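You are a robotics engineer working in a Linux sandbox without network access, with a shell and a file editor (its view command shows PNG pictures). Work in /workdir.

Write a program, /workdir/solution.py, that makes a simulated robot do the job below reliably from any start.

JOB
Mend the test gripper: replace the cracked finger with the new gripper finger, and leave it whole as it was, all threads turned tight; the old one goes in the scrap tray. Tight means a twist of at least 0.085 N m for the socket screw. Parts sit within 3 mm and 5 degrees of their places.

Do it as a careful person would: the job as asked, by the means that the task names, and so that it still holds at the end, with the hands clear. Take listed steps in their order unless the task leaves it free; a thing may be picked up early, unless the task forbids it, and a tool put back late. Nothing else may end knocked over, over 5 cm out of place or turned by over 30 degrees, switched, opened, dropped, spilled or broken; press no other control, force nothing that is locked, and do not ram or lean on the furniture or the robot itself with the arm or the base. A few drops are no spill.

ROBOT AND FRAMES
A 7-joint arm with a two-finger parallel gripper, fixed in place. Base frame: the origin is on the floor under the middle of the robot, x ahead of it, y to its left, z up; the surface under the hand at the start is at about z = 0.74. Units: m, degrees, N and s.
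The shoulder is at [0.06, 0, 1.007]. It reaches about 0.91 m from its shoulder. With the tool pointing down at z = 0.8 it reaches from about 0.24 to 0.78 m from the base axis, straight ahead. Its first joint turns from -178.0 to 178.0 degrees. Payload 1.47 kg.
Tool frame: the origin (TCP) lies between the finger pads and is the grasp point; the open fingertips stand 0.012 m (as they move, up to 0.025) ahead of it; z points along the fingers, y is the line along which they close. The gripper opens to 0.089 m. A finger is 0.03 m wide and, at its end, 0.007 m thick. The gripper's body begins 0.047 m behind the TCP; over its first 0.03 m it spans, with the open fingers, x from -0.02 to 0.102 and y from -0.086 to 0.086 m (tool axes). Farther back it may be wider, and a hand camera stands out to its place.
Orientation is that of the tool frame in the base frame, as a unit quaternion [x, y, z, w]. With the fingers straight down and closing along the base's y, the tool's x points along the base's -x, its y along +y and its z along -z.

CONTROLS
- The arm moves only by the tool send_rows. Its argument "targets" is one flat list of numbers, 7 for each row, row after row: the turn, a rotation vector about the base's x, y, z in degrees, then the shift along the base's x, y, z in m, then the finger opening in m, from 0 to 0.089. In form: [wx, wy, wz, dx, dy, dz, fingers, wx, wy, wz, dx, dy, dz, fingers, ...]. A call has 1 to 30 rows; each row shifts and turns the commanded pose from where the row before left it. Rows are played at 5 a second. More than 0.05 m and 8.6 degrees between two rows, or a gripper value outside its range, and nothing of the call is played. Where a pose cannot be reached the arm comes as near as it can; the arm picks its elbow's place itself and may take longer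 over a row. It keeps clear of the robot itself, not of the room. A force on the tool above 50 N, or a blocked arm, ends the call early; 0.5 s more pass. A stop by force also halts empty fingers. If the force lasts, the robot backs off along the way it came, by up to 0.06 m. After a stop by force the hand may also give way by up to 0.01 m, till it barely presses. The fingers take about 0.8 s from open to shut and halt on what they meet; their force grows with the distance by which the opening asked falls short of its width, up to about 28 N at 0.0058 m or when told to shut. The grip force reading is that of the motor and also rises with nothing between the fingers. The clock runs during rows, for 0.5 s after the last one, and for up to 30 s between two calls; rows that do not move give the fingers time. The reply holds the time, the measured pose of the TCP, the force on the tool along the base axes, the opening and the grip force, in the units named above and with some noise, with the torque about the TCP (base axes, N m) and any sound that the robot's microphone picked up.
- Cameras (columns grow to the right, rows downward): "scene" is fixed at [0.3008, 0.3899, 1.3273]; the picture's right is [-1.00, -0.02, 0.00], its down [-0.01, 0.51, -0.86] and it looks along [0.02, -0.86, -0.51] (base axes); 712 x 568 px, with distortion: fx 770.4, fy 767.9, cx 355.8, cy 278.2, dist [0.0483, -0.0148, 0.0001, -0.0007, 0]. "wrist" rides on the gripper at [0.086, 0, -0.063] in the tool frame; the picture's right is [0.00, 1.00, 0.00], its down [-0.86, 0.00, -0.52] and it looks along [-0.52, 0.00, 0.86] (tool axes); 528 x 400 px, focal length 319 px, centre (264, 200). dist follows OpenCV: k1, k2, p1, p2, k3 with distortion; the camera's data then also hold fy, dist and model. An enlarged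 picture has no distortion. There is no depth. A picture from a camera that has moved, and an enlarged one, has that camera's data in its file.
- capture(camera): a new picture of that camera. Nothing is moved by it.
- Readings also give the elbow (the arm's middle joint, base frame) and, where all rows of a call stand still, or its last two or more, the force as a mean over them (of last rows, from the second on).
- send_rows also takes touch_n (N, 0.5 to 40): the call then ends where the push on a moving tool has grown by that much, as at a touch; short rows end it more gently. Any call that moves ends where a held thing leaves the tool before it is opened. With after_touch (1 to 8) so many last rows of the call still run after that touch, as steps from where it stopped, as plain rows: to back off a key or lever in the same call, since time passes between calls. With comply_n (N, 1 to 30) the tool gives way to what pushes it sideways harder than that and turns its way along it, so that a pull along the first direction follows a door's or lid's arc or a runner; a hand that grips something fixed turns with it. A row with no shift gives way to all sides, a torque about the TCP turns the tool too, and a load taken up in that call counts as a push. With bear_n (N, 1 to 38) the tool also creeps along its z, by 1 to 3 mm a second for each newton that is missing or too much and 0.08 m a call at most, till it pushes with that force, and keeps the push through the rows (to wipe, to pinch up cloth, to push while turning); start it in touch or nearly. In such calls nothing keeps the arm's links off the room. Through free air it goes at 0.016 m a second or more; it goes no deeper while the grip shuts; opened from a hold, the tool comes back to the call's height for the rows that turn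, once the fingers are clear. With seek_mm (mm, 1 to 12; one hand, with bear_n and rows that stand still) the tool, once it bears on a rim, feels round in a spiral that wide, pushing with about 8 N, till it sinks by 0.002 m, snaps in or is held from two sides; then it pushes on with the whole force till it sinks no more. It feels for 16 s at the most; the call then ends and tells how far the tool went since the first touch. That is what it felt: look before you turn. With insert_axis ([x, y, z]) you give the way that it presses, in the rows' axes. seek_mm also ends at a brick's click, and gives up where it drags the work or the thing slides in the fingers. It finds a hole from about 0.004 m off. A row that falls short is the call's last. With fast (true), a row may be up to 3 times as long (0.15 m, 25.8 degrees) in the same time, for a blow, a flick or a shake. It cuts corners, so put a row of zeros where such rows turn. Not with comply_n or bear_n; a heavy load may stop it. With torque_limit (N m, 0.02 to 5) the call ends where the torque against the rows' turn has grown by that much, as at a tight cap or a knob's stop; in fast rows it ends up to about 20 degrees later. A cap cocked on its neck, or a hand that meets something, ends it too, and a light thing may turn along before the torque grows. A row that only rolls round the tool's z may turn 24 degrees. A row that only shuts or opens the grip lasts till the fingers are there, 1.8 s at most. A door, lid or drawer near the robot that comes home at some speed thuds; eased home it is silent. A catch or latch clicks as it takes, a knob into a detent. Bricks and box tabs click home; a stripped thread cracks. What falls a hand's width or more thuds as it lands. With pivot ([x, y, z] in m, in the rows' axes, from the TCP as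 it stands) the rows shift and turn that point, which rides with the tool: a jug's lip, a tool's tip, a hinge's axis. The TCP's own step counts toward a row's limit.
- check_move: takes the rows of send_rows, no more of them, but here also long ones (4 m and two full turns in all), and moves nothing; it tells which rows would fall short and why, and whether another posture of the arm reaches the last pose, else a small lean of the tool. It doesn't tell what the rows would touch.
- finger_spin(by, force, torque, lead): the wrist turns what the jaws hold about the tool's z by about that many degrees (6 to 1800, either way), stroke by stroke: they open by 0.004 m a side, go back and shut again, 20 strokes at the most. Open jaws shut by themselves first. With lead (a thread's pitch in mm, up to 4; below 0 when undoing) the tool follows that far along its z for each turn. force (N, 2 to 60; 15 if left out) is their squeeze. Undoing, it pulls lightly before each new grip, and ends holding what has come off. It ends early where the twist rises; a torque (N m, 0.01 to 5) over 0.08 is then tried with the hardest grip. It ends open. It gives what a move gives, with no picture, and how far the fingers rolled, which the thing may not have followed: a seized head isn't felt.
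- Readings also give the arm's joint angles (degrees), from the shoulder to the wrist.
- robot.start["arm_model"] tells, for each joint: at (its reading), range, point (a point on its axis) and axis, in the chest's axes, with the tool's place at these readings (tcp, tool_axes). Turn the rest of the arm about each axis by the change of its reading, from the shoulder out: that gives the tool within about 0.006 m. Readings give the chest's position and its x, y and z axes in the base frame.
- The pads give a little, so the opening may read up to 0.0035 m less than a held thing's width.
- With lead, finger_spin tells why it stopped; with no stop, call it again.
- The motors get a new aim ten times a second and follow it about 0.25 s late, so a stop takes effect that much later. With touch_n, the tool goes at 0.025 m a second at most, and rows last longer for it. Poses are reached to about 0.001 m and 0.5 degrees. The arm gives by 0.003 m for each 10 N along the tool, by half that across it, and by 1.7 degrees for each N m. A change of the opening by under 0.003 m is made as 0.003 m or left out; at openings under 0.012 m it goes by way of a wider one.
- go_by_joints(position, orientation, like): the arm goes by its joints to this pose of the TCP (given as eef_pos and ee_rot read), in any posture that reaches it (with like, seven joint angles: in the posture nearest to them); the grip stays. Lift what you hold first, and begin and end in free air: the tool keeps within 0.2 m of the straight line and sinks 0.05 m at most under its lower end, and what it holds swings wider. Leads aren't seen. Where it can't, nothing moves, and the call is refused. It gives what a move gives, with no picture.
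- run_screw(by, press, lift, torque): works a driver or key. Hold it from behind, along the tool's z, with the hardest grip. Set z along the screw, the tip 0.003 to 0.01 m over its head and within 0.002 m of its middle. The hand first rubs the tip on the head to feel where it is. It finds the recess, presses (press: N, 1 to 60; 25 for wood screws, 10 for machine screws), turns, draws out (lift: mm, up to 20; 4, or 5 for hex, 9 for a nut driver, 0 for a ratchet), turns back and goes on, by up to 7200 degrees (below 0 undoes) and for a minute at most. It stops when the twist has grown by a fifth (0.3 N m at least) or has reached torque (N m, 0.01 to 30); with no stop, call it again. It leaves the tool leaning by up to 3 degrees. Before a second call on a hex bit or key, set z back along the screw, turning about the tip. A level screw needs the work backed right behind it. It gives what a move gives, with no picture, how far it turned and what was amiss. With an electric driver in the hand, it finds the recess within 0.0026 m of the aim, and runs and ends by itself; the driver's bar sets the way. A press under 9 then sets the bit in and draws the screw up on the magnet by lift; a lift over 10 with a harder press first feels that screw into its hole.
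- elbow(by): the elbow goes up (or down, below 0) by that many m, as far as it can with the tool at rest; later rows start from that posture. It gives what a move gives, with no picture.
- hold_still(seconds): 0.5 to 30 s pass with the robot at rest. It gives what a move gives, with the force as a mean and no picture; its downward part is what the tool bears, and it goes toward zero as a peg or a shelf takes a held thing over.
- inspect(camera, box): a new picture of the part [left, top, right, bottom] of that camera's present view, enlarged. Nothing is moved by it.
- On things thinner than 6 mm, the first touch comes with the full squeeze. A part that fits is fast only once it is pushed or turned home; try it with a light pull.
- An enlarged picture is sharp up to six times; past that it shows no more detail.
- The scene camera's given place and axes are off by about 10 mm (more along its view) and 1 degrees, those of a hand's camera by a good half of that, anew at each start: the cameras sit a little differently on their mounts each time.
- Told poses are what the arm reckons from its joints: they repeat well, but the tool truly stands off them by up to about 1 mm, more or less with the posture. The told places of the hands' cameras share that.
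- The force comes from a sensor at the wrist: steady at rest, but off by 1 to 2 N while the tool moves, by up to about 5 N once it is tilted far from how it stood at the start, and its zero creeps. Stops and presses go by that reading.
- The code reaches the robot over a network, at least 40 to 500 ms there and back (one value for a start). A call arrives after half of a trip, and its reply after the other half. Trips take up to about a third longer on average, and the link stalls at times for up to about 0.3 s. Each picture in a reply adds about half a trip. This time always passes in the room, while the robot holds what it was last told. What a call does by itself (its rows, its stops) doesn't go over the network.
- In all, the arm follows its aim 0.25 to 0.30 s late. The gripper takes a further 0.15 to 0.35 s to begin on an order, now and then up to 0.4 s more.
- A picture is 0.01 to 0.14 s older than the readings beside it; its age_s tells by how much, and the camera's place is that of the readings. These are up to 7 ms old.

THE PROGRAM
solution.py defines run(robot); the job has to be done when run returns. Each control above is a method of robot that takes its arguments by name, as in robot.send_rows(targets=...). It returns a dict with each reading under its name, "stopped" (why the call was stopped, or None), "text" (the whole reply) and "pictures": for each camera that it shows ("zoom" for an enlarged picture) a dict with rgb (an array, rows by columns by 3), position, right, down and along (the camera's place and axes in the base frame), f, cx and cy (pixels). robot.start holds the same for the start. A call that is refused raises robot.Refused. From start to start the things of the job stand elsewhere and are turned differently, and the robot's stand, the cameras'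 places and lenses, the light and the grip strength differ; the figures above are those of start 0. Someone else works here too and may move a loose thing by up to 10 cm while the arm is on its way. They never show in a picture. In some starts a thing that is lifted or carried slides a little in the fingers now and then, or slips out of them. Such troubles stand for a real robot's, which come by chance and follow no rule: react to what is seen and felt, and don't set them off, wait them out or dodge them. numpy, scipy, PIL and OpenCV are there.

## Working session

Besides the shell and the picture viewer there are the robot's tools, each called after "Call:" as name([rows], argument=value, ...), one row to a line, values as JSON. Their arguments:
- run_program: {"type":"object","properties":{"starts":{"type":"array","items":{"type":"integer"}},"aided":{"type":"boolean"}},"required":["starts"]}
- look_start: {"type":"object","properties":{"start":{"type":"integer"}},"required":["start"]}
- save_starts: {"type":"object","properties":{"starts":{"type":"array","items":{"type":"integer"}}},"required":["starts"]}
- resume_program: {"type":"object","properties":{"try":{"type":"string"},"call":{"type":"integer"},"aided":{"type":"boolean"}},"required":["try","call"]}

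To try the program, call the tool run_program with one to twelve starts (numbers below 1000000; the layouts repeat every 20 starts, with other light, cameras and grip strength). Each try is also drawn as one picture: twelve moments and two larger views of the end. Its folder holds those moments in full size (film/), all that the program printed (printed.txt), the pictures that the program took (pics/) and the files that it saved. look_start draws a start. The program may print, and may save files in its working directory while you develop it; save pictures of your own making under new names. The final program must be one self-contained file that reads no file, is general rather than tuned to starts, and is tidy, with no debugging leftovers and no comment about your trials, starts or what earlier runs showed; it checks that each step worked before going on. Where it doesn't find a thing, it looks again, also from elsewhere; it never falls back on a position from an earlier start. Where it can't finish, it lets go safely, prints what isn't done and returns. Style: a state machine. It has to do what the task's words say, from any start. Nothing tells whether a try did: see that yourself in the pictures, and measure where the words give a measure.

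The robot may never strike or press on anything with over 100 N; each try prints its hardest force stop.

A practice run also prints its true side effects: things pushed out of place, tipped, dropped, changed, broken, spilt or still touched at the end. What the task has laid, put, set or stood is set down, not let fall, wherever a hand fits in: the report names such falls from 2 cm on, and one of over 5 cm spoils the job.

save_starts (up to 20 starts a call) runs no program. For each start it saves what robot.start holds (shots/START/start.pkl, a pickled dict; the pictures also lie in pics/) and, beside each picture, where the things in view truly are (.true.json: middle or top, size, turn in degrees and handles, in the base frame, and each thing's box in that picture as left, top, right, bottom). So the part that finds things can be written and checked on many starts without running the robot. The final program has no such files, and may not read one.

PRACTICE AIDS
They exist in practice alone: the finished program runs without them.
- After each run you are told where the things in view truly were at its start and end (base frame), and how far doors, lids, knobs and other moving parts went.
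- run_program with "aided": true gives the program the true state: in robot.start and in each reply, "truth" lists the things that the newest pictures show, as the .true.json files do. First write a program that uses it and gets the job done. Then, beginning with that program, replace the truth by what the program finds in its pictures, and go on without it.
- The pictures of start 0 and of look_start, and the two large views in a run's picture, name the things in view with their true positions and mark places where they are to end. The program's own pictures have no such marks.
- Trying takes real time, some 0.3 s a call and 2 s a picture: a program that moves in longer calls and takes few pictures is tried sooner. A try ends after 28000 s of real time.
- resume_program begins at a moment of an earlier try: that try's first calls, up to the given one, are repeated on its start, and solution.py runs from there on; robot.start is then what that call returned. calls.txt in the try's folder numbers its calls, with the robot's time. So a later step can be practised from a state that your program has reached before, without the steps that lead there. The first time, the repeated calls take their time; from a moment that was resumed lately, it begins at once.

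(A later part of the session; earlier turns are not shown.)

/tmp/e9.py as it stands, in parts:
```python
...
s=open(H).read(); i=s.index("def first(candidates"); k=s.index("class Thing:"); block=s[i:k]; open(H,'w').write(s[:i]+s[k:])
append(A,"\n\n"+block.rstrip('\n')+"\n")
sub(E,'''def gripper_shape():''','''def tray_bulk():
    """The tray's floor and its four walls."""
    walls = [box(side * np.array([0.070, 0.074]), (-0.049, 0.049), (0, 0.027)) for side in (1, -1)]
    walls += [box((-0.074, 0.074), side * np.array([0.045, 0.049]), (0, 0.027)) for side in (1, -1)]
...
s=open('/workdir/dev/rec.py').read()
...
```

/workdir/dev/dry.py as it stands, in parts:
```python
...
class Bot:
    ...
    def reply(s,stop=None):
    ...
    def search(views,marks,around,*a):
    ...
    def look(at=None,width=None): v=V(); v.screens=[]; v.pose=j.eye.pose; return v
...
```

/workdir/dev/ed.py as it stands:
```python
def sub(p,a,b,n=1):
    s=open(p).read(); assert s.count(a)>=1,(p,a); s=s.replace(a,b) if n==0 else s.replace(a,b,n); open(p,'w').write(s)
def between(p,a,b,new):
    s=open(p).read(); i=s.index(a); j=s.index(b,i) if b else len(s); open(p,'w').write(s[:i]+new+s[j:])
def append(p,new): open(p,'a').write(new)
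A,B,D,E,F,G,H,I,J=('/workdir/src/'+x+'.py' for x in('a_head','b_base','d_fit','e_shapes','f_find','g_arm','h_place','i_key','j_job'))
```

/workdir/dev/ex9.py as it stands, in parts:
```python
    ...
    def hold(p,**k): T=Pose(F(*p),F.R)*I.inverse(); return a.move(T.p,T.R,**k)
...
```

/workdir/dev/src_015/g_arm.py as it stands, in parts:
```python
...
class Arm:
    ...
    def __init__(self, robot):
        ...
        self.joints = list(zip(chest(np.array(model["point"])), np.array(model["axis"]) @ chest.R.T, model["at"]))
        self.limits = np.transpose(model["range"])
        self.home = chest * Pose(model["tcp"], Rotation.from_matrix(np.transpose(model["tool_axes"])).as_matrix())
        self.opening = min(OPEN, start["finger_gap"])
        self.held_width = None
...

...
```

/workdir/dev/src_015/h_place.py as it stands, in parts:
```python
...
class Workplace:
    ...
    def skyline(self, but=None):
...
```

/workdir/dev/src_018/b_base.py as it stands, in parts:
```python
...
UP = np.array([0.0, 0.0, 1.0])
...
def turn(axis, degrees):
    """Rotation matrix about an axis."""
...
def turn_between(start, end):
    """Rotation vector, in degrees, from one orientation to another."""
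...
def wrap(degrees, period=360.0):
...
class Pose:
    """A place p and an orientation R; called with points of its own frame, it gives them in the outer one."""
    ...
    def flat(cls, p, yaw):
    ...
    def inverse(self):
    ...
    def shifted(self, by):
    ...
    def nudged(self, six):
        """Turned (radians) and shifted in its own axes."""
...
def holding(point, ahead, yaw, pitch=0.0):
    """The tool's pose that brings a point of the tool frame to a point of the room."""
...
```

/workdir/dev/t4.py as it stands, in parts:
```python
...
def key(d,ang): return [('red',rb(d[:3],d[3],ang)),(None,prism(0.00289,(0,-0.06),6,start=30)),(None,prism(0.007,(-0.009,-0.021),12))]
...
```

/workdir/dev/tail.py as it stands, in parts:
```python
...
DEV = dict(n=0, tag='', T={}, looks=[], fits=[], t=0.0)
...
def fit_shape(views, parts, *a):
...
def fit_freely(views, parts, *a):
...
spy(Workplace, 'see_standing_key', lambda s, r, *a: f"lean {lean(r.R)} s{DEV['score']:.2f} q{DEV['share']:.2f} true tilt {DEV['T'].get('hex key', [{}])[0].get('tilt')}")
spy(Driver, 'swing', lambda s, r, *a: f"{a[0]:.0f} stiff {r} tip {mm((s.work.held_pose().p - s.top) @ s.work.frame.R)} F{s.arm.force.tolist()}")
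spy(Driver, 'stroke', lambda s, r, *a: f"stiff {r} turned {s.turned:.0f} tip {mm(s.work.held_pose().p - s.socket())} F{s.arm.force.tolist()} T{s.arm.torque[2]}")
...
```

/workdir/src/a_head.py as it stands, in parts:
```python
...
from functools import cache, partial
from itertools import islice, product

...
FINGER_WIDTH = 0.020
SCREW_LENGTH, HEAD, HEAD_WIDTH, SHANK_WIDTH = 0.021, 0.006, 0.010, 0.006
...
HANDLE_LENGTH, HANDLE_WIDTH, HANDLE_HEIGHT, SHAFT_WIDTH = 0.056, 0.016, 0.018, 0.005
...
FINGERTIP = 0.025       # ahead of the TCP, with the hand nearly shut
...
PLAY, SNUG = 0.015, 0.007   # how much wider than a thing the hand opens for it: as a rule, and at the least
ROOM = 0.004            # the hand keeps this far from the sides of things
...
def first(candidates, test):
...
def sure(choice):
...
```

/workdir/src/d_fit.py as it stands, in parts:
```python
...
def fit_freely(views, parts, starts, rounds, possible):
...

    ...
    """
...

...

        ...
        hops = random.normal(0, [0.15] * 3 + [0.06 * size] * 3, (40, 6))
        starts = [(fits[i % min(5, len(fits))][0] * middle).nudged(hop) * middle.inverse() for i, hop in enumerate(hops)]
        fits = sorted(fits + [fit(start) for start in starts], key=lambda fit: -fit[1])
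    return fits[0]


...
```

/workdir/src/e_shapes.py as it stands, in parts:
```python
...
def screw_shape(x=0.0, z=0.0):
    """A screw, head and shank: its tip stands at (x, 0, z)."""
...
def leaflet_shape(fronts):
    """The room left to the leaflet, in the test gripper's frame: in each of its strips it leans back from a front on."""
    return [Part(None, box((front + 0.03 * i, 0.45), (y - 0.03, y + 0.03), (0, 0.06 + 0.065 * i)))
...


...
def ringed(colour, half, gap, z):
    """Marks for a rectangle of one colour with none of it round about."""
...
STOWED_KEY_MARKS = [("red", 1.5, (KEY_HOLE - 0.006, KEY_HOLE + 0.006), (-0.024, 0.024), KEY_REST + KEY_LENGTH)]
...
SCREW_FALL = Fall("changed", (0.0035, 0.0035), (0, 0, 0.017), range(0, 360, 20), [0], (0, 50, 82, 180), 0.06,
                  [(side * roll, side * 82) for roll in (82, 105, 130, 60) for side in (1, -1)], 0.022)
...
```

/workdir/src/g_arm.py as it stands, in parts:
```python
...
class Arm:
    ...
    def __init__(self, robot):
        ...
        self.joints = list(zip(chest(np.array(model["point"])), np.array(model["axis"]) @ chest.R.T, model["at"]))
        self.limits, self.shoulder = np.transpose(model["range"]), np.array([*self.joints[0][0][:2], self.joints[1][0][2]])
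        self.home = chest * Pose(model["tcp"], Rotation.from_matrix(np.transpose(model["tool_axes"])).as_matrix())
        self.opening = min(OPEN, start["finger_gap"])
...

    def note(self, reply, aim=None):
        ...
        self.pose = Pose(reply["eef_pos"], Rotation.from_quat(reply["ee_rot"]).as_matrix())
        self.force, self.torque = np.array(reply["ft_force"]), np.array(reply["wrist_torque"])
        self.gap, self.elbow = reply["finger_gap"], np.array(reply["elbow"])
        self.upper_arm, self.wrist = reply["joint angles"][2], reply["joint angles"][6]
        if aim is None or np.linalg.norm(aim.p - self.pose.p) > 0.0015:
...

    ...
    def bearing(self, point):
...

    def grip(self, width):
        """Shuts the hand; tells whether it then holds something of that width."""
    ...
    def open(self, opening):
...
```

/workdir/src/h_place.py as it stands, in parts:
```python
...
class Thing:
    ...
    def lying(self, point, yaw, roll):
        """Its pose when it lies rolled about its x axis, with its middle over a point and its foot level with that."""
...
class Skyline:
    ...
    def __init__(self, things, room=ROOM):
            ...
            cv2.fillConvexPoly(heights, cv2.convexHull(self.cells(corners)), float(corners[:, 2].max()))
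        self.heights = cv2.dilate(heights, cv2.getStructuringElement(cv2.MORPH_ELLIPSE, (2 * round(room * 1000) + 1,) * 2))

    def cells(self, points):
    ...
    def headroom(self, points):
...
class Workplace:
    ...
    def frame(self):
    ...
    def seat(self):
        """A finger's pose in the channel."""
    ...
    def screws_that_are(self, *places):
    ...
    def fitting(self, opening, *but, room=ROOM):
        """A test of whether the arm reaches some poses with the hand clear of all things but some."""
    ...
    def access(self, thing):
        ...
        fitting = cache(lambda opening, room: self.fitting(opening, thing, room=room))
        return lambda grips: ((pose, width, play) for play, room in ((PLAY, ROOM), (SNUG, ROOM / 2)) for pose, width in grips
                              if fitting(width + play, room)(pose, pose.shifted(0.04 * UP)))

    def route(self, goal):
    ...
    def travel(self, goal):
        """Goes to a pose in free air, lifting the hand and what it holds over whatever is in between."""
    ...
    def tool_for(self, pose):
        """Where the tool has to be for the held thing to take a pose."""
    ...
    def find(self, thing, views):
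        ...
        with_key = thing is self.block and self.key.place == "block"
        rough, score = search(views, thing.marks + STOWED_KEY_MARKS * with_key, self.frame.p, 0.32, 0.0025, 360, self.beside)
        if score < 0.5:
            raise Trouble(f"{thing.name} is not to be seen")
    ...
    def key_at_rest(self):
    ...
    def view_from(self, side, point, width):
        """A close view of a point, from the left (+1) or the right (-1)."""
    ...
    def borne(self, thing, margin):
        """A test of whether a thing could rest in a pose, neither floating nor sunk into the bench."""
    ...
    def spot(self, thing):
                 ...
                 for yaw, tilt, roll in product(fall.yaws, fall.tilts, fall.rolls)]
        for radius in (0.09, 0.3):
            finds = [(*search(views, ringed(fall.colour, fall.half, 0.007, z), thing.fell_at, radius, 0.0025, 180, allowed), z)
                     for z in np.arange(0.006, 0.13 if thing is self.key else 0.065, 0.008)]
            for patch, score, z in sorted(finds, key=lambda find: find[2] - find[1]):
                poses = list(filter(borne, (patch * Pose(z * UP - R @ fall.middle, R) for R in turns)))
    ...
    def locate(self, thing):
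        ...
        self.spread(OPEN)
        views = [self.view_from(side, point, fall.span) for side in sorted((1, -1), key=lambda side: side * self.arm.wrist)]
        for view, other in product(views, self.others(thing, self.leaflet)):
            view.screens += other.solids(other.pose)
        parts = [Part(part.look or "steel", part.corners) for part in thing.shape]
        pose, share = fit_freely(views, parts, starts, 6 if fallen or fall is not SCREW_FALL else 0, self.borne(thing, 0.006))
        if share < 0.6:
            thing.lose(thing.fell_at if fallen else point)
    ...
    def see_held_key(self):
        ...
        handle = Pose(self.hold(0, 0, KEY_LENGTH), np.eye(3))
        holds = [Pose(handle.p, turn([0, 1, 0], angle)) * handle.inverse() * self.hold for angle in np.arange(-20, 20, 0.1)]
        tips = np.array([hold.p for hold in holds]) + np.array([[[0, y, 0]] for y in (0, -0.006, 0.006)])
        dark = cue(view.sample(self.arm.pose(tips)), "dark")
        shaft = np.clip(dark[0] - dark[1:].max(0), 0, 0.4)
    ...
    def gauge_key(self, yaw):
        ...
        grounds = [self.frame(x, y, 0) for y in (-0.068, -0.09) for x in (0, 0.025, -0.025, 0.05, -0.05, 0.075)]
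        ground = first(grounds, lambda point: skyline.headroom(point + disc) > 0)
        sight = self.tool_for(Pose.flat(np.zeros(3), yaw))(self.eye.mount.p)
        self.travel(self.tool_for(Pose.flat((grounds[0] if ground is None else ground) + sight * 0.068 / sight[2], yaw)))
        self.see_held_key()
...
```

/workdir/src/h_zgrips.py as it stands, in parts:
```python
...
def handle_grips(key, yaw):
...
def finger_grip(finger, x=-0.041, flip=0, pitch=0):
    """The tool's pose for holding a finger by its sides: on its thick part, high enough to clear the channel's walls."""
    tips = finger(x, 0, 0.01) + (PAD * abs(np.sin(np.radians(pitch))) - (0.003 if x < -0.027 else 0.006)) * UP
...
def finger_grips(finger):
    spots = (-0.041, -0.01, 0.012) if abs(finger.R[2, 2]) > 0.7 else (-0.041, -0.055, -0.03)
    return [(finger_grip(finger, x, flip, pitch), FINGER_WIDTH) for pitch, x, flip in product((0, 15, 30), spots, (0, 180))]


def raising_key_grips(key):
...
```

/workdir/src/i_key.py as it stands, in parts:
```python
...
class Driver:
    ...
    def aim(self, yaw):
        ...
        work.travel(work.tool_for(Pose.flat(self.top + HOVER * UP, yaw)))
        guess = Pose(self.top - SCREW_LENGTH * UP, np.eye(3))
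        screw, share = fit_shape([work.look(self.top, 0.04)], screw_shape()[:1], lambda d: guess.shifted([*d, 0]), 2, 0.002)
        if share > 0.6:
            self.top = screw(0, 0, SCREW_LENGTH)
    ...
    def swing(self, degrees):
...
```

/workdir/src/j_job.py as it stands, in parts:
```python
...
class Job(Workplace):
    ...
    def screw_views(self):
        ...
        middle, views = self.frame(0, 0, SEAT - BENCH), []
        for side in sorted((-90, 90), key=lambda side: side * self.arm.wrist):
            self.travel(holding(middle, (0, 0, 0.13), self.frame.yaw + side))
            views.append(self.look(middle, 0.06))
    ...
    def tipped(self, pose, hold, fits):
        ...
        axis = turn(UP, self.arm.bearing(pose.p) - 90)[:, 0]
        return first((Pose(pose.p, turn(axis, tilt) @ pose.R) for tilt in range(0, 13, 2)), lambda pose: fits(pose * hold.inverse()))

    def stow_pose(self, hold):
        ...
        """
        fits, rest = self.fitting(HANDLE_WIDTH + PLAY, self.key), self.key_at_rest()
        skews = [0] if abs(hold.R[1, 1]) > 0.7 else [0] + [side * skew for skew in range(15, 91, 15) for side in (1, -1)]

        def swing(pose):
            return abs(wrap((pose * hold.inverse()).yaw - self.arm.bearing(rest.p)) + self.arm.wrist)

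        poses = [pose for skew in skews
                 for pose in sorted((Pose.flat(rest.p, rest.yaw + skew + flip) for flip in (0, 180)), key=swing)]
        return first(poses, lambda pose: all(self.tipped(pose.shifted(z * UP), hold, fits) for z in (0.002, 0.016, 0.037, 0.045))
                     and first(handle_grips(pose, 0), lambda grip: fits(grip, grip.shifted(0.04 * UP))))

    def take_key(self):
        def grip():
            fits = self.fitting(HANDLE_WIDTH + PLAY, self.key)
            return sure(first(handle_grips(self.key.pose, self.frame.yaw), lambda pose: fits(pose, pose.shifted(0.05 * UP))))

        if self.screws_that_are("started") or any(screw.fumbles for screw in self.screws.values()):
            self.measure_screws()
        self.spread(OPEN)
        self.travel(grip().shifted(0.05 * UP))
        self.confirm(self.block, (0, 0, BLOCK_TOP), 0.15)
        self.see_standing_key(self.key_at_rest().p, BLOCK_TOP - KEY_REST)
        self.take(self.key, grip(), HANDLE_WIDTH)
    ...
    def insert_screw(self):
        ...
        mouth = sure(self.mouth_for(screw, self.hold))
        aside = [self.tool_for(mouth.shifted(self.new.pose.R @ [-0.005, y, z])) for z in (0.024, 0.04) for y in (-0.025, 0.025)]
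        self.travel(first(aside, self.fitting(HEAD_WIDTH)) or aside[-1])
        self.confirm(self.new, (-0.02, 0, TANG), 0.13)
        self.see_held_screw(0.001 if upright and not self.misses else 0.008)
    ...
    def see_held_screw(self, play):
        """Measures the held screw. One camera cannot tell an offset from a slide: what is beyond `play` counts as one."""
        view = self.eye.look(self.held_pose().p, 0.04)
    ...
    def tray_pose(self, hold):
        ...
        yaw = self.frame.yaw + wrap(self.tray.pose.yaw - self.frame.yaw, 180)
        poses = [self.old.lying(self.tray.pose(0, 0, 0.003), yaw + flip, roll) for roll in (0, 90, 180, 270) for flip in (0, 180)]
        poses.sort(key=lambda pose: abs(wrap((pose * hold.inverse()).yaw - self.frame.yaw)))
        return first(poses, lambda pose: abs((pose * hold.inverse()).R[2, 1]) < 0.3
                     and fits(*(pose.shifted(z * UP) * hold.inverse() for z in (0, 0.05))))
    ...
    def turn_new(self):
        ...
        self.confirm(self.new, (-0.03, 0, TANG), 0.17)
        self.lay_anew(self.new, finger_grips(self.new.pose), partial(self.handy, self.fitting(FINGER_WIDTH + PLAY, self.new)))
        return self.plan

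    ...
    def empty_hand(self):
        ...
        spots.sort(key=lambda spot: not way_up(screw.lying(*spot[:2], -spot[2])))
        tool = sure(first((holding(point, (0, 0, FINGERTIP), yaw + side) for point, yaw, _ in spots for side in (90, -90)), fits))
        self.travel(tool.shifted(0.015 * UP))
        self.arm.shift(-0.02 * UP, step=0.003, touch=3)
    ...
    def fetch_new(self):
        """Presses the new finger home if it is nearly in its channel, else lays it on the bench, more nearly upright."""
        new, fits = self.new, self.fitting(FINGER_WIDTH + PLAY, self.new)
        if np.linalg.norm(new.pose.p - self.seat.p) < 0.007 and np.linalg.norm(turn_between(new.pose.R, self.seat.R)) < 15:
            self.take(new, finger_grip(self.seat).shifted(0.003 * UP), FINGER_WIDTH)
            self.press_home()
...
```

```bash
cd /workdir; python3 - <<'E'
exec(open('/workdir/dev/ed.py').read())
Z='/workdir/src/h_zgrips.py'
sub(D,'''        starts = [(fits[i % min(5, len(fits))][0] * middle).nudged(hop) * middle.inverse() for i, hop in enumerate(hops)]
''','''        starts = [(pose * middle).nudged(hop) * middle.inverse() for (pose, _), hop in zip(cycle(fits[:5]), hops)]
''')
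sub(A,"from itertools import islice, product","from itertools import cycle, islice, product")
sub(E,'''    """The room left to the leaflet, in the test gripper's frame: in each of its strips it leans back from a front on."""''',
'''    """The room left to the leaflet, in the test gripper's frame: strips that each lean back from a front on."""''')
sub(G,'''        self.limits, self.shoulder = np.transpose(model["range"]), np.array([*self.joints[0][0][:2], self.joints[1][0][2]])
''','''        self.limits = np.transpose(model["range"])
        self.shoulder = np.array([*self.joints[0][0][:2], self.joints[1][0][2]])
''')
sub(G,'''        self.force, self.torque = np.array(reply["ft_force"]), np.array(reply["wrist_torque"])
        self.gap, self.elbow = reply["finger_gap"], np.array(reply["elbow"])
''','''        self.gap, self.torque, self.elbow = reply["finger_gap"], reply["wrist_torque"], np.array(reply["elbow"])
''')
sub('/workdir/dev/tail.py',"F{s.arm.force.tolist()}","F{DEV['last']['ft_force']}",0)
sub(H,'''        self.heights = cv2.dilate(heights, cv2.getStructuringElement(cv2.MORPH_ELLIPSE, (2 * round(room * 1000) + 1,) * 2))
''','''        disc = cv2.getStructuringElement(cv2.MORPH_ELLIPSE, (2 * round(room * 1000) + 1,) * 2)
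        self.heights = cv2.dilate(heights, disc)
''')
sub(H,'''        return lambda grips: ((pose, width, play) for play, room in ((PLAY, ROOM), (SNUG, ROOM / 2)) for pose, width in grips
                              if fitting(width + play, room)(pose, pose.shifted(0.04 * UP)))
''','''        return lambda grips: ((pose, width, play) for play, room in ((PLAY, ROOM), (SNUG, ROOM / 2))
                              for pose, width in grips if fitting(width + play, room)(pose, pose.shifted(0.04 * UP)))
''')
sub(H,'''        rough, score = search(views, thing.marks + STOWED_KEY_MARKS * with_key, self.frame.p, 0.32, 0.0025, 360, self.beside)
''','''        marks = thing.marks + STOWED_KEY_MARKS * with_key
        rough, score = search(views, marks, self.frame.p, 0.32, 0.0025, 360, self.beside)
''')
sub(H,'''            finds = [(*search(views, ringed(fall.colour, fall.half, 0.007, z), thing.fell_at, radius, 0.0025, 180, allowed), z)
                     for z in np.arange(0.006, 0.13 if thing is self.key else 0.065, 0.008)]
''','''            finds = [(*search(views, marks, thing.fell_at, radius, 0.0025, 180, allowed), z) for z, marks in patches]
''')
sub(H,'''        for radius in (0.09, 0.3):
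''','''        patches = [(z, ringed(fall.colour, fall.half, 0.007, z))
                   for z in np.arange(0.006, 0.13 if thing is self.key else 0.065, 0.008)]
        for radius in (0.09, 0.3):
''')
sub(H,'''        views = [self.view_from(side, point, fall.span) for side in sorted((1, -1), key=lambda side: side * self.arm.wrist)]
''','''        views = [self.view_from(side, point, fall.span) for side in self.arm.sides()]
''')
sub(G,'''    def grip(self, width):''','''    def sides(self):
        """Left (+1) and right (-1), first the side to which the hand is turned."""
        return sorted((1, -1), key=lambda side: side * self.wrist)

    def grip(self, width):''')
sub(J,'''        for side in sorted((-90, 90), key=lambda side: side * self.arm.wrist):
            self.travel(holding(middle, (0, 0, 0.13), self.frame.yaw + side))''','''        for side in self.arm.sides():
            self.travel(holding(middle, (0, 0, 0.13), self.frame.yaw + 90 * side))''')
sub(H,'''        pose, share = fit_freely(views, parts, starts, 6 if fallen or fall is not SCREW_FALL else 0, self.borne(thing, 0.006))
''','''        rounds = 6 if fallen or fall is not SCREW_FALL else 0
        pose, share = fit_freely(views, parts, starts, rounds, self.borne(thing, 0.006))
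''')
sub(H,'''        holds = [Pose(handle.p, turn([0, 1, 0], angle)) * handle.inverse() * self.hold for angle in np.arange(-20, 20, 0.1)]
''','''        holds = [Pose(handle.p, turn([0, 1, 0], angle)) * handle.inverse() * self.hold
                 for angle in np.arange(-20, 20, 0.1)]
''')
sub(H,'''        ground = first(grounds, lambda point: skyline.headroom(point + disc) > 0)
''','''        ground = max(grounds, key=lambda point: skyline.headroom(point + disc) > 0)
''')
sub(H,'''Pose.flat((grounds[0] if ground is None else ground) + sight''','''Pose.flat(ground + sight''')
sub(Z,'''    """The tool's pose for holding a finger by its sides: on its thick part, high enough to clear the channel's walls."""''',
'''    """The tool's pose for holding a finger by its sides, high enough to clear the channel's walls."""''')
sub(Z,'''    return [(finger_grip(finger, x, flip, pitch), FINGER_WIDTH) for pitch, x, flip in product((0, 15, 30), spots, (0, 180))]
''','''    return [(finger_grip(finger, x, flip, pitch), FINGER_WIDTH)
            for pitch, x, flip in product((0, 15, 30), spots, (0, 180))]
''')
sub(I,'''        guess = Pose(self.top - SCREW_LENGTH * UP, np.eye(3))
        screw, share = fit_shape([work.look(self.top, 0.04)], screw_shape()[:1], lambda d: guess.shifted([*d, 0]), 2, 0.002)
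''','''        view, guess = work.look(self.top, 0.04), Pose(self.top - SCREW_LENGTH * UP, np.eye(3))
        screw, share = fit_shape([view], screw_shape()[:1], lambda d: guess.shifted([*d, 0]), 2, 0.002)
''')
sub(J,'''        return first((Pose(pose.p, turn(axis, tilt) @ pose.R) for tilt in range(0, 13, 2)), lambda pose: fits(pose * hold.inverse()))
''','''        poses = (Pose(pose.p, turn(axis, tilt) @ pose.R) for tilt in range(0, 13, 2))
        return first(poses, lambda pose: fits(pose * hold.inverse()))
''')
between(J,'''        fits, rest = self.fitting(HANDLE_WIDTH + PLAY, self.key), self.key_at_rest()
        skews''','''        if self.screws_that_are("started") or any''','''        def swing(pose):
            return abs(wrap((pose * hold.inverse()).yaw - self.arm.bearing(rest.p)) + self.arm.wrist)

        def possible(pose):
            return (all(self.tipped(pose.shifted(z * UP), hold, fits) for z in (0.002, 0.016, 0.037, 0.045))
                    and first(handle_grips(pose, 0), lambda grip: fits(grip, grip.shifted(0.04 * UP))))

        fits, rest = self.fitting(HANDLE_WIDTH + PLAY, self.key), self.key_at_rest()
        skews = [0] if abs(hold.R[1, 1]) > 0.7 else sorted(range(90, -91, -15), key=abs)
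        poses = [pose for skew in skews
                 for pose in sorted((Pose.flat(rest.p, rest.yaw + skew + flip) for flip in (0, 180)), key=swing)]
        return first(poses, possible)

    def take_key(self):
        def grip():
            fits, grips = self.fitting(HANDLE_WIDTH + PLAY, self.key), handle_grips(self.key.pose, self.frame.yaw)
            return sure(first(grips, lambda pose: fits(pose, pose.shifted(0.05 * UP))))

''')
sub(J,'''        aside = [self.tool_for(mouth.shifted(self.new.pose.R @ [-0.005, y, z])) for z in (0.024, 0.04) for y in (-0.025, 0.025)]
''','''        aside = [self.tool_for(mouth.shifted(self.new.pose.R @ [-0.005, y, z]))
                 for z, y in product((0.024, 0.04), (-0.025, 0.025))]
''')
sub(J,'''"""Measures the held screw. One camera cannot tell an offset from a slide: what is beyond `play` counts as one."""''',
'''"""Measures the held screw. One camera cannot tell an offset from a slide; beyond `play` it is a slide."""''')
sub(J,'''        poses = [self.old.lying(self.tray.pose(0, 0, 0.003), yaw + flip, roll) for roll in (0, 90, 180, 270) for flip in (0, 180)]
''','''        poses = [self.old.lying(self.tray.pose(0, 0, 0.003), yaw + flip, roll)
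                 for roll, flip in product((0, 90, 180, 270), (0, 180))]
''')
sub(J,'''        self.lay_anew(self.new, finger_grips(self.new.pose), partial(self.handy, self.fitting(FINGER_WIDTH + PLAY, self.new)))
''','''        fits = self.fitting(FINGER_WIDTH + PLAY, self.new)
        self.lay_anew(self.new, finger_grips(self.new.pose), partial(self.handy, fits))
''')
sub(J,'''        tool = sure(first((holding(point, (0, 0, FINGERTIP), yaw + side) for point, yaw, _ in spots for side in (90, -90)), fits))
''','''        tools = (holding(point, (0, 0, FINGERTIP), yaw + side) for point, yaw, _ in spots for side in (90, -90))
        tool = sure(first(tools, fits))
''')
sub(J,'''"""Presses the new finger home if it is nearly in its channel, else lays it on the bench, more nearly upright."""''',
'''"""Presses the new finger home if it is nearly in its channel, else lays it on the bench the right way up."""''')
sub(J,'''        if np.linalg.norm(new.pose.p - self.seat.p) < 0.007 and np.linalg.norm(turn_between(new.pose.R, self.seat.R)) < 15:
''','''        askew = np.linalg.norm(turn_between(new.pose.R, self.seat.R))
        if np.linalg.norm(new.pose.p - self.seat.p) < 0.007 and askew < 15:
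''')
E
awk 'length>120{print FILENAME": "FNR": "length}' src/*.py; export OMP_NUM_THREADS=1; dev/build.sh; timeout 500 python3 dev/dry.py 2>&1 | cut -c1-100 | tail -22; cat dev/build.sh
```

```text
2158 lines
0 t790 <0,12> <-0,12> finish [] 0 []
1 t784 <10,-7> <10,-7> finish [] 0 []
2 t821 turn_new <[-0.14 -0.15],-90> <0,31> <-0,31> finish [] 0 []
3 t782 <0,11> <0,11> finish [] 0 []
4 t784 <15,0> <15,0> finish [] 0 []
5 t809 turn_new <[-0.07 -0.2 ],0> <0,4> <0,4> finish [] 0 []
6 t843 turn_new <[-0.12 -0.17],-180> <-0,10> <-0,10> finish [] 0 []
7 t778 <0,18> <-0,18> finish [] 0 []
8 t779 <0,-10> <0,-10> finish [] 0 []
9 t787 <10,0> <10,0> finish [] 0 []
10 t785 <0,0> <0,-0> finish [] 0 []
11 t789 <0,10> <-0,10> finish [] 0 []
12 t824 turn_new <[-0.14  0.  ],-90> <-0,0> <0,0> finish [] 0 []
13 t774 <0,5> <-0,5> finish [] 0 []
14 t774 <0,22> <0,22> finish [] 0 []
15 t824 turn_new <[-0.16 -0.2 ],-120> <0,-3> <-0,-3> finish [] 0 []
16 t780 <0,-4> <0,-4> finish [] 0 []
17 t776 <-0,-1> <0,-1> finish [] 0 []
18 t821 turn_new <[-0.07 -0.2 ],-120> <-0,12> <-0,12> finish [] 0 []
19 t800 <10,0> <10,0> finish [] 0 []
#!/bin/bash
# build.sh [final]
cd /workdir
python3 - "$1" <<'P'
import glob,sys
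s='\n\n'.join(open(f).read().strip('\n')+'\n' for f in sorted(glob.glob('src/*.py')))
if sys.argv[1]!='final': s+=open('dev/tail.py').read()
open('solution.py','w').write(s); compile(s,'solution.py','exec'); print(len(s.split('\n')),'lines')
P
```

Call:
run_program(starts=[9,80,81,82,83,84,85,86,87,88,89,90], aided=true)

```text
start 9: the program ran to its end; ended at 899 s after 471 calls; force stops 0; side effects: none; picture: runs/025_start9/film.png
truly, at the start (base frame, m): gripper finger middle [0.575, 0.046, 0.75], turned -171.0 degrees; socket screw middle [0.568, 0.265, 0.773], turned -45.0 degrees; socket screw middle [0.549, 0.247, 0.773], turned -45.0 degrees; cracked finger middle [0.531, 0.232, 0.778], turned -45.0 degrees; scrap top [0.4, 0.385, 0.744], turned -45.0 degrees; motor driver middle [0.18, 0.442, 0.753], turned -45.0 degrees; plug-in relay middle [0.258, 0.477, 0.758], turned -45.0 degrees; motor driver middle [0.131, 0.491, 0.755], turned -45.0 degrees; plug-in relay middle [0.306, 0.525, 0.758], turned -45.0 degrees; scrap tray middle [0.4, 0.385, 0.754], turned -45.0 degrees; processor card middle [0.371, 0.58, 0.776], turned -45.0 degrees; card stand middle [0.373, 0.582, 0.748], turned -45.0 degrees
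truly, at the end (base frame, m): gripper finger middle [0.531, 0.231, 0.778], turned -44.0 degrees; socket screw middle [0.568, 0.265, 0.773], turned 175.0 degrees; socket screw middle [0.549, 0.247, 0.773], turned -140.0 degrees; cracked finger middle [0.401, 0.388, 0.754], turned -45.0 degrees; scrap top [0.4, 0.385, 0.744], turned -45.0 degrees; hex key middle [0.727, 0.177, 0.797], turned 144.0 degrees; tool block middle [0.706, 0.194, 0.756], turned -35.0 degrees; scrap tray middle [0.4, 0.385, 0.754], turned -45.0 degrees; leaflet middle [0.788, 0.391, 0.873], turned -59.0 degrees
done
t 899.1 calls 471

start 80: the program ran to its end; ended at 798 s after 463 calls; force stops 0; side effects: none; picture: runs/025_start80/film.png
truly, at the start (base frame, m): gripper finger middle [0.125, -0.36, 0.75], turned -2.0 degrees; socket screw middle [0.3, -0.462, 0.773], turned -135.0 degrees; socket screw middle [0.282, -0.443, 0.773], turned -135.0 degrees; cracked finger middle [0.267, -0.425, 0.778], turned -135.0 degrees; scrap top [0.421, -0.294, 0.744], turned -135.0 degrees; plug-in relay middle [0.513, -0.152, 0.758], turned -135.0 degrees; motor driver middle [0.477, -0.074, 0.753], turned -135.0 degrees; motor driver middle [0.527, -0.025, 0.755], turned -135.0 degrees; plug-in relay middle [0.561, -0.2, 0.758], turned -135.0 degrees; motor driver middle [0.576, 0.025, 0.753], turned -135.0 degrees; processor card middle [0.615, -0.265, 0.776], turned -135.0 degrees; scrap tray middle [0.421, -0.294, 0.754], turned -135.0 degrees; card stand middle [0.617, -0.267, 0.748], turned -135.0 degrees; motor driver middle [0.626, 0.074, 0.755], turned -135.0 degrees; motor driver middle [0.675, 0.124, 0.755], turned -135.0 degrees
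truly, at the end (base frame, m): gripper finger middle [0.267, -0.425, 0.778], turned -135.0 degrees; socket screw middle [0.3, -0.462, 0.773], turned 89.0 degrees; socket screw middle [0.282, -0.443, 0.773], turned 118.0 degrees; cracked finger middle [0.422, -0.296, 0.754], turned -135.0 degrees; scrap top [0.421, -0.294, 0.744], turned -135.0 degrees; hex key middle [0.206, -0.652, 0.797], turned 56.0 degrees; scrap tray middle [0.421, -0.294, 0.754], turned -135.0 degrees; leaflet middle [0.551, -0.541, 0.873], turned -131.0 degrees
done
t 798.0 calls 463

start 81: the program ran to its end; ended at 2627 s after 1324 calls; force stops 0; side effects: none; picture: runs/025_start81/film.png
truly, at the start (base frame, m): gripper finger middle [0.332, 0.534, 0.75], turned -96.0 degrees; socket screw middle [0.214, 0.639, 0.773], turned 0.0 degrees; socket screw middle [0.214, 0.613, 0.773], turned 0.0 degrees; cracked finger middle [0.212, 0.589, 0.778], turned 0.0 degrees; scrap top [0.01, 0.605, 0.744], turned 0.0 degrees; motor driver middle [-0.185, 0.49, 0.753], turned 0.0 degrees; plug-in relay middle [-0.155, 0.57, 0.758], turned 0.0 degrees; motor driver middle [-0.255, 0.49, 0.755], turned 0.0 degrees; plug-in relay middle [-0.155, 0.638, 0.758], turned 0.0 degrees; processor card middle [-0.148, 0.723, 0.776], turned 0.0 degrees; scrap tray middle [0.01, 0.605, 0.754], turned 0.0 degrees; card stand middle [-0.148, 0.725, 0.748], turned 0.0 degrees
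truly, at the end (base frame, m): gripper finger middle [0.212, 0.59, 0.779], turned 1.0 degrees; socket screw middle [0.214, 0.639, 0.778], turned 83.0 degrees; socket screw middle [0.214, 0.613, 0.778], turned 27.0 degrees; cracked finger middle [0.009, 0.605, 0.754], turned 1.0 degrees; scrap top [0.01, 0.605, 0.744], turned 0.0 degrees; hex key middle [0.36, 0.665, 0.797], turned 173.0 degrees; tool block middle [0.334, 0.668, 0.756], turned -7.0 degrees; scrap tray middle [0.01, 0.605, 0.754], turned 0.0 degrees; leaflet middle [0.268, 0.922, 0.873], turned 12.0 degrees
not done: the new finger is not fitted
not done: the front screw is not tight in the new finger
not done: the rear screw is not tight in the new finger
t 2626.8 calls 1324

start 82: the program ran to its end; ended at 822 s after 476 calls; force stops 0; side effects: none; picture: runs/025_start82/film.png
truly, at the start (base frame, m): gripper finger middle [0.43, 0.16, 0.75], turned 113.0 degrees; socket screw middle [0.426, 0.336, 0.773], turned -45.0 degrees; socket screw middle [0.408, 0.317, 0.773], turned -45.0 degrees; cracked finger middle [0.389, 0.302, 0.778], turned -45.0 degrees; scrap top [0.258, 0.456, 0.744], turned -45.0 degrees; hex key middle [0.572, 0.228, 0.797], turned -14.0 degrees; tool block middle [0.548, 0.235, 0.756], turned -14.0 degrees; scrap tray middle [0.258, 0.456, 0.754], turned -45.0 degrees
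truly, at the end (base frame, m): gripper finger middle [0.389, 0.302, 0.778], turned -44.0 degrees; socket screw middle [0.426, 0.336, 0.773], turned -153.0 degrees; socket screw middle [0.408, 0.317, 0.773], turned -102.0 degrees; cracked finger middle [0.259, 0.458, 0.754], turned -45.0 degrees; scrap top [0.258, 0.456, 0.744], turned -45.0 degrees; hex key middle [0.573, 0.23, 0.797], turned 165.0 degrees; tool block middle [0.548, 0.236, 0.756], turned -14.0 degrees; scrap tray middle [0.258, 0.456, 0.754], turned -45.0 degrees; leaflet middle [0.618, 0.587, 0.873], turned -44.0 degrees
done
t 821.9 calls 476

start 83: the program ran to its end; ended at 822 s after 458 calls; force stops 0; side effects: none; picture: runs/025_start83/film.png
truly, at the start (base frame, m): gripper finger middle [0.458, 0.197, 0.75], turned 26.0 degrees; socket screw middle [0.497, 0.407, 0.773], turned -45.0 degrees; socket screw middle [0.479, 0.388, 0.773], turned -45.0 degrees; cracked finger middle [0.46, 0.373, 0.778], turned -45.0 degrees; scrap top [0.329, 0.527, 0.744], turned -45.0 degrees; motor driver middle [0.11, 0.583, 0.753], turned -45.0 degrees; plug-in relay middle [0.187, 0.619, 0.758], turned -45.0 degrees; motor driver middle [0.06, 0.633, 0.755], turned -45.0 degrees; scrap tray middle [0.329, 0.527, 0.754], turned -45.0 degrees
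truly, at the end (base frame, m): gripper finger middle [0.46, 0.373, 0.778], turned -45.0 degrees; socket screw middle [0.497, 0.407, 0.773], turned -146.0 degrees; socket screw middle [0.479, 0.388, 0.773], turned 140.0 degrees; cracked finger middle [0.33, 0.53, 0.754], turned -45.0 degrees; scrap top [0.329, 0.527, 0.744], turned -45.0 degrees; hex key middle [0.649, 0.273, 0.797], turned -35.0 degrees; tool block middle [0.626, 0.288, 0.756], turned -35.0 degrees; scrap tray middle [0.329, 0.527, 0.754], turned -45.0 degrees; leaflet middle [0.61, 0.662, 0.873], turned -42.0 degrees
done
t 821.7 calls 458

start 84: the program ran to its end; ended at 803 s after 468 calls; force stops 0; side effects: none; picture: runs/025_start84/film.png
truly, at the start (base frame, m): gripper finger middle [0.171, -0.567, 0.75], turned 162.0 degrees; socket screw middle [0.336, -0.497, 0.773], turned -135.0 degrees; socket screw middle [0.317, -0.479, 0.773], turned -135.0 degrees; cracked finger middle [0.302, -0.46, 0.778], turned -135.0 degrees; scrap top [0.456, -0.329, 0.744], turned -135.0 degrees; scrap tray middle [0.456, -0.329, 0.754], turned -135.0 degrees; plug-in relay middle [0.548, -0.187, 0.758], turned -135.0 degrees; plug-in relay middle [0.596, -0.236, 0.758], turned -135.0 degrees; motor driver middle [0.513, -0.11, 0.753], turned -135.0 degrees; processor card middle [0.651, -0.3, 0.776], turned -135.0 degrees
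truly, at the end (base frame, m): gripper finger middle [0.301, -0.46, 0.778], turned -135.0 degrees; socket screw middle [0.336, -0.497, 0.773], turned 96.0 degrees; socket screw middle [0.317, -0.479, 0.773], turned 124.0 degrees; cracked finger middle [0.457, -0.329, 0.754], turned -135.0 degrees; scrap top [0.456, -0.329, 0.744], turned -135.0 degrees; hex key middle [0.316, -0.706, 0.797], turned 42.0 degrees; scrap tray middle [0.456, -0.329, 0.754], turned -135.0 degrees; tool block middle [0.332, -0.688, 0.756], turned -137.0 degrees
done
t 802.4 calls 468

start 85: the program ran to its end; ended at 753 s after 466 calls; force stops 0; side effects: none; picture: runs/025_start85/film.png
truly, at the start (base frame, m): gripper finger middle [0.475, 0.235, 0.75], turned -126.0 degrees; socket screw middle [0.426, 0.407, 0.773], turned -45.0 degrees; socket screw middle [0.408, 0.388, 0.773], turned -45.0 degrees; cracked finger middle [0.389, 0.373, 0.778], turned -45.0 degrees; scrap top [0.258, 0.527, 0.744], turned -45.0 degrees; scrap tray middle [0.258, 0.527, 0.754], turned -45.0 degrees; plug-in relay middle [0.117, 0.619, 0.758], turned -45.0 degrees; plug-in relay middle [0.165, 0.667, 0.758], turned -45.0 degrees; hex key middle [0.536, 0.279, 0.797], turned -41.0 degrees; processor card middle [0.229, 0.722, 0.776], turned -45.0 degrees; tool block middle [0.517, 0.297, 0.756], turned -41.0 degrees; card stand middle [0.231, 0.723, 0.748], turned -45.0 degrees
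truly, at the end (base frame, m): gripper finger middle [0.39, 0.373, 0.778], turned -45.0 degrees; socket screw middle [0.426, 0.407, 0.773], turned -147.0 degrees; socket screw middle [0.408, 0.388, 0.773], turned 146.0 degrees; cracked finger middle [0.259, 0.528, 0.754], turned -45.0 degrees; scrap top [0.258, 0.527, 0.744], turned -45.0 degrees; hex key middle [0.537, 0.279, 0.797], turned -41.0 degrees; tool block middle [0.517, 0.297, 0.756], turned -42.0 degrees; scrap tray middle [0.258, 0.527, 0.754], turned -45.0 degrees; leaflet middle [0.646, 0.539, 0.873], turned -43.0 degrees
done
t 752.8 calls 466

start 86: the program ran to its end; ended at 863 s after 474 calls; force stops 0; side effects: none; picture: runs/025_start86/film.png
truly, at the start (base frame, m): gripper finger middle [0.474, 0.246, 0.75], turned -57.0 degrees; socket screw middle [0.462, 0.442, 0.773], turned -45.0 degrees; socket screw middle [0.443, 0.424, 0.773], turned -45.0 degrees; cracked finger middle [0.425, 0.408, 0.778], turned -45.0 degrees; scrap top [0.293, 0.562, 0.744], turned -45.0 degrees; hex key middle [0.577, 0.338, 0.797], turned -48.0 degrees; tool block middle [0.561, 0.358, 0.756], turned -48.0 degrees; scrap tray middle [0.293, 0.562, 0.754], turned -45.0 degrees; leaflet middle [0.616, 0.619, 0.873], turned -46.0 degrees
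truly, at the end (base frame, m): gripper finger middle [0.425, 0.408, 0.778], turned -45.0 degrees; socket screw middle [0.462, 0.442, 0.773], turned 152.0 degrees; socket screw middle [0.443, 0.424, 0.773], turned 141.0 degrees; cracked finger middle [0.294, 0.565, 0.754], turned -45.0 degrees; scrap top [0.293, 0.562, 0.744], turned -45.0 degrees; hex key middle [0.577, 0.338, 0.797], turned -49.0 degrees; tool block middle [0.56, 0.358, 0.756], turned -49.0 degrees; scrap tray middle [0.293, 0.562, 0.754], turned -45.0 degrees; leaflet middle [0.616, 0.619, 0.873], turned -46.0 degrees
done
t 863.2 calls 474

start 87: the program ran to its end; ended at 847 s after 461 calls; force stops 0; side effects: none; picture: runs/025_start87/film.png
truly, at the start (base frame, m): gripper finger middle [0.118, -0.479, 0.75], turned -153.0 degrees; socket screw middle [0.3, -0.462, 0.773], turned -135.0 degrees; socket screw middle [0.282, -0.443, 0.773], turned -135.0 degrees; cracked finger middle [0.267, -0.425, 0.778], turned -135.0 degrees; scrap top [0.421, -0.294, 0.744], turned -135.0 degrees; scrap tray middle [0.421, -0.294, 0.754], turned -135.0 degrees; plug-in relay middle [0.513, -0.152, 0.758], turned -135.0 degrees; plug-in relay middle [0.561, -0.2, 0.758], turned -135.0 degrees; motor driver middle [0.477, -0.074, 0.753], turned -135.0 degrees; hex key middle [0.224, -0.644, 0.797], turned -117.0 degrees; processor card middle [0.615, -0.265, 0.776], turned -135.0 degrees; tool block middle [0.238, -0.622, 0.756], turned -117.0 degrees; card stand middle [0.617, -0.267, 0.748], turned -135.0 degrees; leaflet middle [0.575, -0.56, 0.873], turned -143.0 degrees; motor driver middle [0.527, -0.025, 0.755], turned -135.0 degrees
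truly, at the end (base frame, m): gripper finger middle [0.267, -0.425, 0.778], turned -134.0 degrees; socket screw middle [0.3, -0.462, 0.773], turned 74.0 degrees; socket screw middle [0.282, -0.443, 0.773], turned 135.0 degrees; cracked finger middle [0.422, -0.294, 0.754], turned -136.0 degrees; scrap top [0.421, -0.294, 0.744], turned -135.0 degrees; hex key middle [0.223, -0.643, 0.797], turned 63.0 degrees; scrap tray middle [0.421, -0.294, 0.754], turned -135.0 degrees; tool block middle [0.237, -0.621, 0.756], turned -118.0 degrees; leaflet middle [0.575, -0.56, 0.873], turned -143.0 degrees
done
t 846.5 calls 461

start 88: the program ran to its end; ended at 789 s after 468 calls; force stops 0; side effects: none; picture: runs/025_start88/film.png
truly, at the start (base frame, m): gripper finger middle [0.373, -0.229, 0.75], turned -35.0 degrees; socket screw middle [0.489, -0.064, 0.773], turned -90.0 degrees; socket screw middle [0.463, -0.064, 0.773], turned -90.0 degrees; cracked finger middle [0.439, -0.061, 0.778], turned -90.0 degrees; scrap top [0.455, 0.14, 0.744], turned -90.0 degrees; scrap tray middle [0.455, 0.14, 0.754], turned -90.0 degrees; hex key middle [0.499, -0.257, 0.797], turned -100.0 degrees; plug-in relay middle [0.42, 0.305, 0.758], turned -90.0 degrees; plug-in relay middle [0.488, 0.305, 0.758], turned -90.0 degrees; processor card middle [0.572, 0.298, 0.776], turned -90.0 degrees; tool block middle [0.505, -0.232, 0.756], turned -100.0 degrees; motor driver middle [0.34, 0.335, 0.753], turned -90.0 degrees; card stand middle [0.575, 0.298, 0.748], turned -90.0 degrees
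truly, at the end (base frame, m): gripper finger middle [0.439, -0.062, 0.778], turned -90.0 degrees; socket screw middle [0.489, -0.064, 0.773], turned 141.0 degrees; socket screw middle [0.463, -0.064, 0.773], turned 179.0 degrees; cracked finger middle [0.457, 0.14, 0.754], turned -90.0 degrees; scrap top [0.455, 0.14, 0.744], turned -90.0 degrees; hex key middle [0.501, -0.255, 0.797], turned 79.0 degrees; tool block middle [0.505, -0.232, 0.756], turned -100.0 degrees; scrap tray middle [0.455, 0.14, 0.754], turned -90.0 degrees; leaflet middle [0.779, -0.094, 0.873], turned -89.0 degrees
done
t 789.2 calls 468

start 89: the program ran to its end; ended at 794 s after 453 calls; force stops 0; side effects: none; picture: runs/025_start89/film.png
truly, at the start (base frame, m): gripper finger middle [0.575, 0.046, 0.75], turned -171.0 degrees; socket screw middle [0.568, 0.265, 0.773], turned -45.0 degrees; socket screw middle [0.549, 0.247, 0.773], turned -45.0 degrees; cracked finger middle [0.531, 0.232, 0.778], turned -45.0 degrees; scrap top [0.4, 0.385, 0.744], turned -45.0 degrees; hex key middle [0.727, 0.177, 0.797], turned -35.0 degrees; tool block middle [0.706, 0.194, 0.756], turned -35.0 degrees; scrap tray middle [0.4, 0.385, 0.754], turned -45.0 degrees
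truly, at the end (base frame, m): gripper finger middle [0.531, 0.231, 0.778], turned -44.0 degrees; socket screw middle [0.568, 0.265, 0.773], turned -163.0 degrees; socket screw middle [0.549, 0.247, 0.773], turned -137.0 degrees; cracked finger middle [0.401, 0.387, 0.754], turned -45.0 degrees; scrap top [0.4, 0.385, 0.744], turned -45.0 degrees; hex key middle [0.725, 0.177, 0.797], turned 144.0 degrees; tool block middle [0.706, 0.193, 0.756], turned -36.0 degrees; scrap tray middle [0.4, 0.385, 0.754], turned -45.0 degrees; leaflet middle [0.788, 0.391, 0.873], turned -59.0 degrees
done
t 793.8 calls 453

start 90: the program ran to its end; ended at 766 s after 473 calls; force stops 0; side effects: none; picture: runs/025_start90/film.png
truly, at the start (base frame, m): gripper finger middle [0.094, -0.467, 0.75], turned 85.0 degrees; socket screw middle [0.23, -0.462, 0.773], turned -135.0 degrees; socket screw middle [0.211, -0.443, 0.773], turned -135.0 degrees; cracked finger middle [0.196, -0.425, 0.778], turned -135.0 degrees; scrap top [0.35, -0.293, 0.744], turned -135.0 degrees; hex key middle [0.151, -0.605, 0.797], turned -138.0 degrees; scrap tray middle [0.35, -0.293, 0.754], turned -135.0 degrees; tool block middle [0.171, -0.589, 0.756], turned -138.0 degrees; leaflet middle [0.347, -0.665, 0.873], turned -146.0 degrees; plug-in relay middle [0.442, -0.152, 0.758], turned -135.0 degrees; plug-in relay middle [0.49, -0.2, 0.758], turned -135.0 degrees; processor card middle [0.545, -0.265, 0.776], turned -135.0 degrees
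truly, at the end (base frame, m): gripper finger middle [0.196, -0.425, 0.778], turned -135.0 degrees; socket screw middle [0.23, -0.462, 0.773], turned 70.0 degrees; socket screw middle [0.211, -0.443, 0.773], turned 112.0 degrees; cracked finger middle [0.352, -0.294, 0.754], turned -135.0 degrees; scrap top [0.35, -0.293, 0.744], turned -135.0 degrees; hex key middle [0.153, -0.604, 0.797], turned 41.0 degrees; tool block middle [0.172, -0.589, 0.756], turned -138.0 degrees; scrap tray middle [0.35, -0.293, 0.754], turned -135.0 degrees; leaflet middle [0.347, -0.665, 0.873], turned -146.0 degrees; plug-in relay middle [0.442, -0.152, 0.758], turned -135.0 degrees
done
t 766.2 calls 473
```

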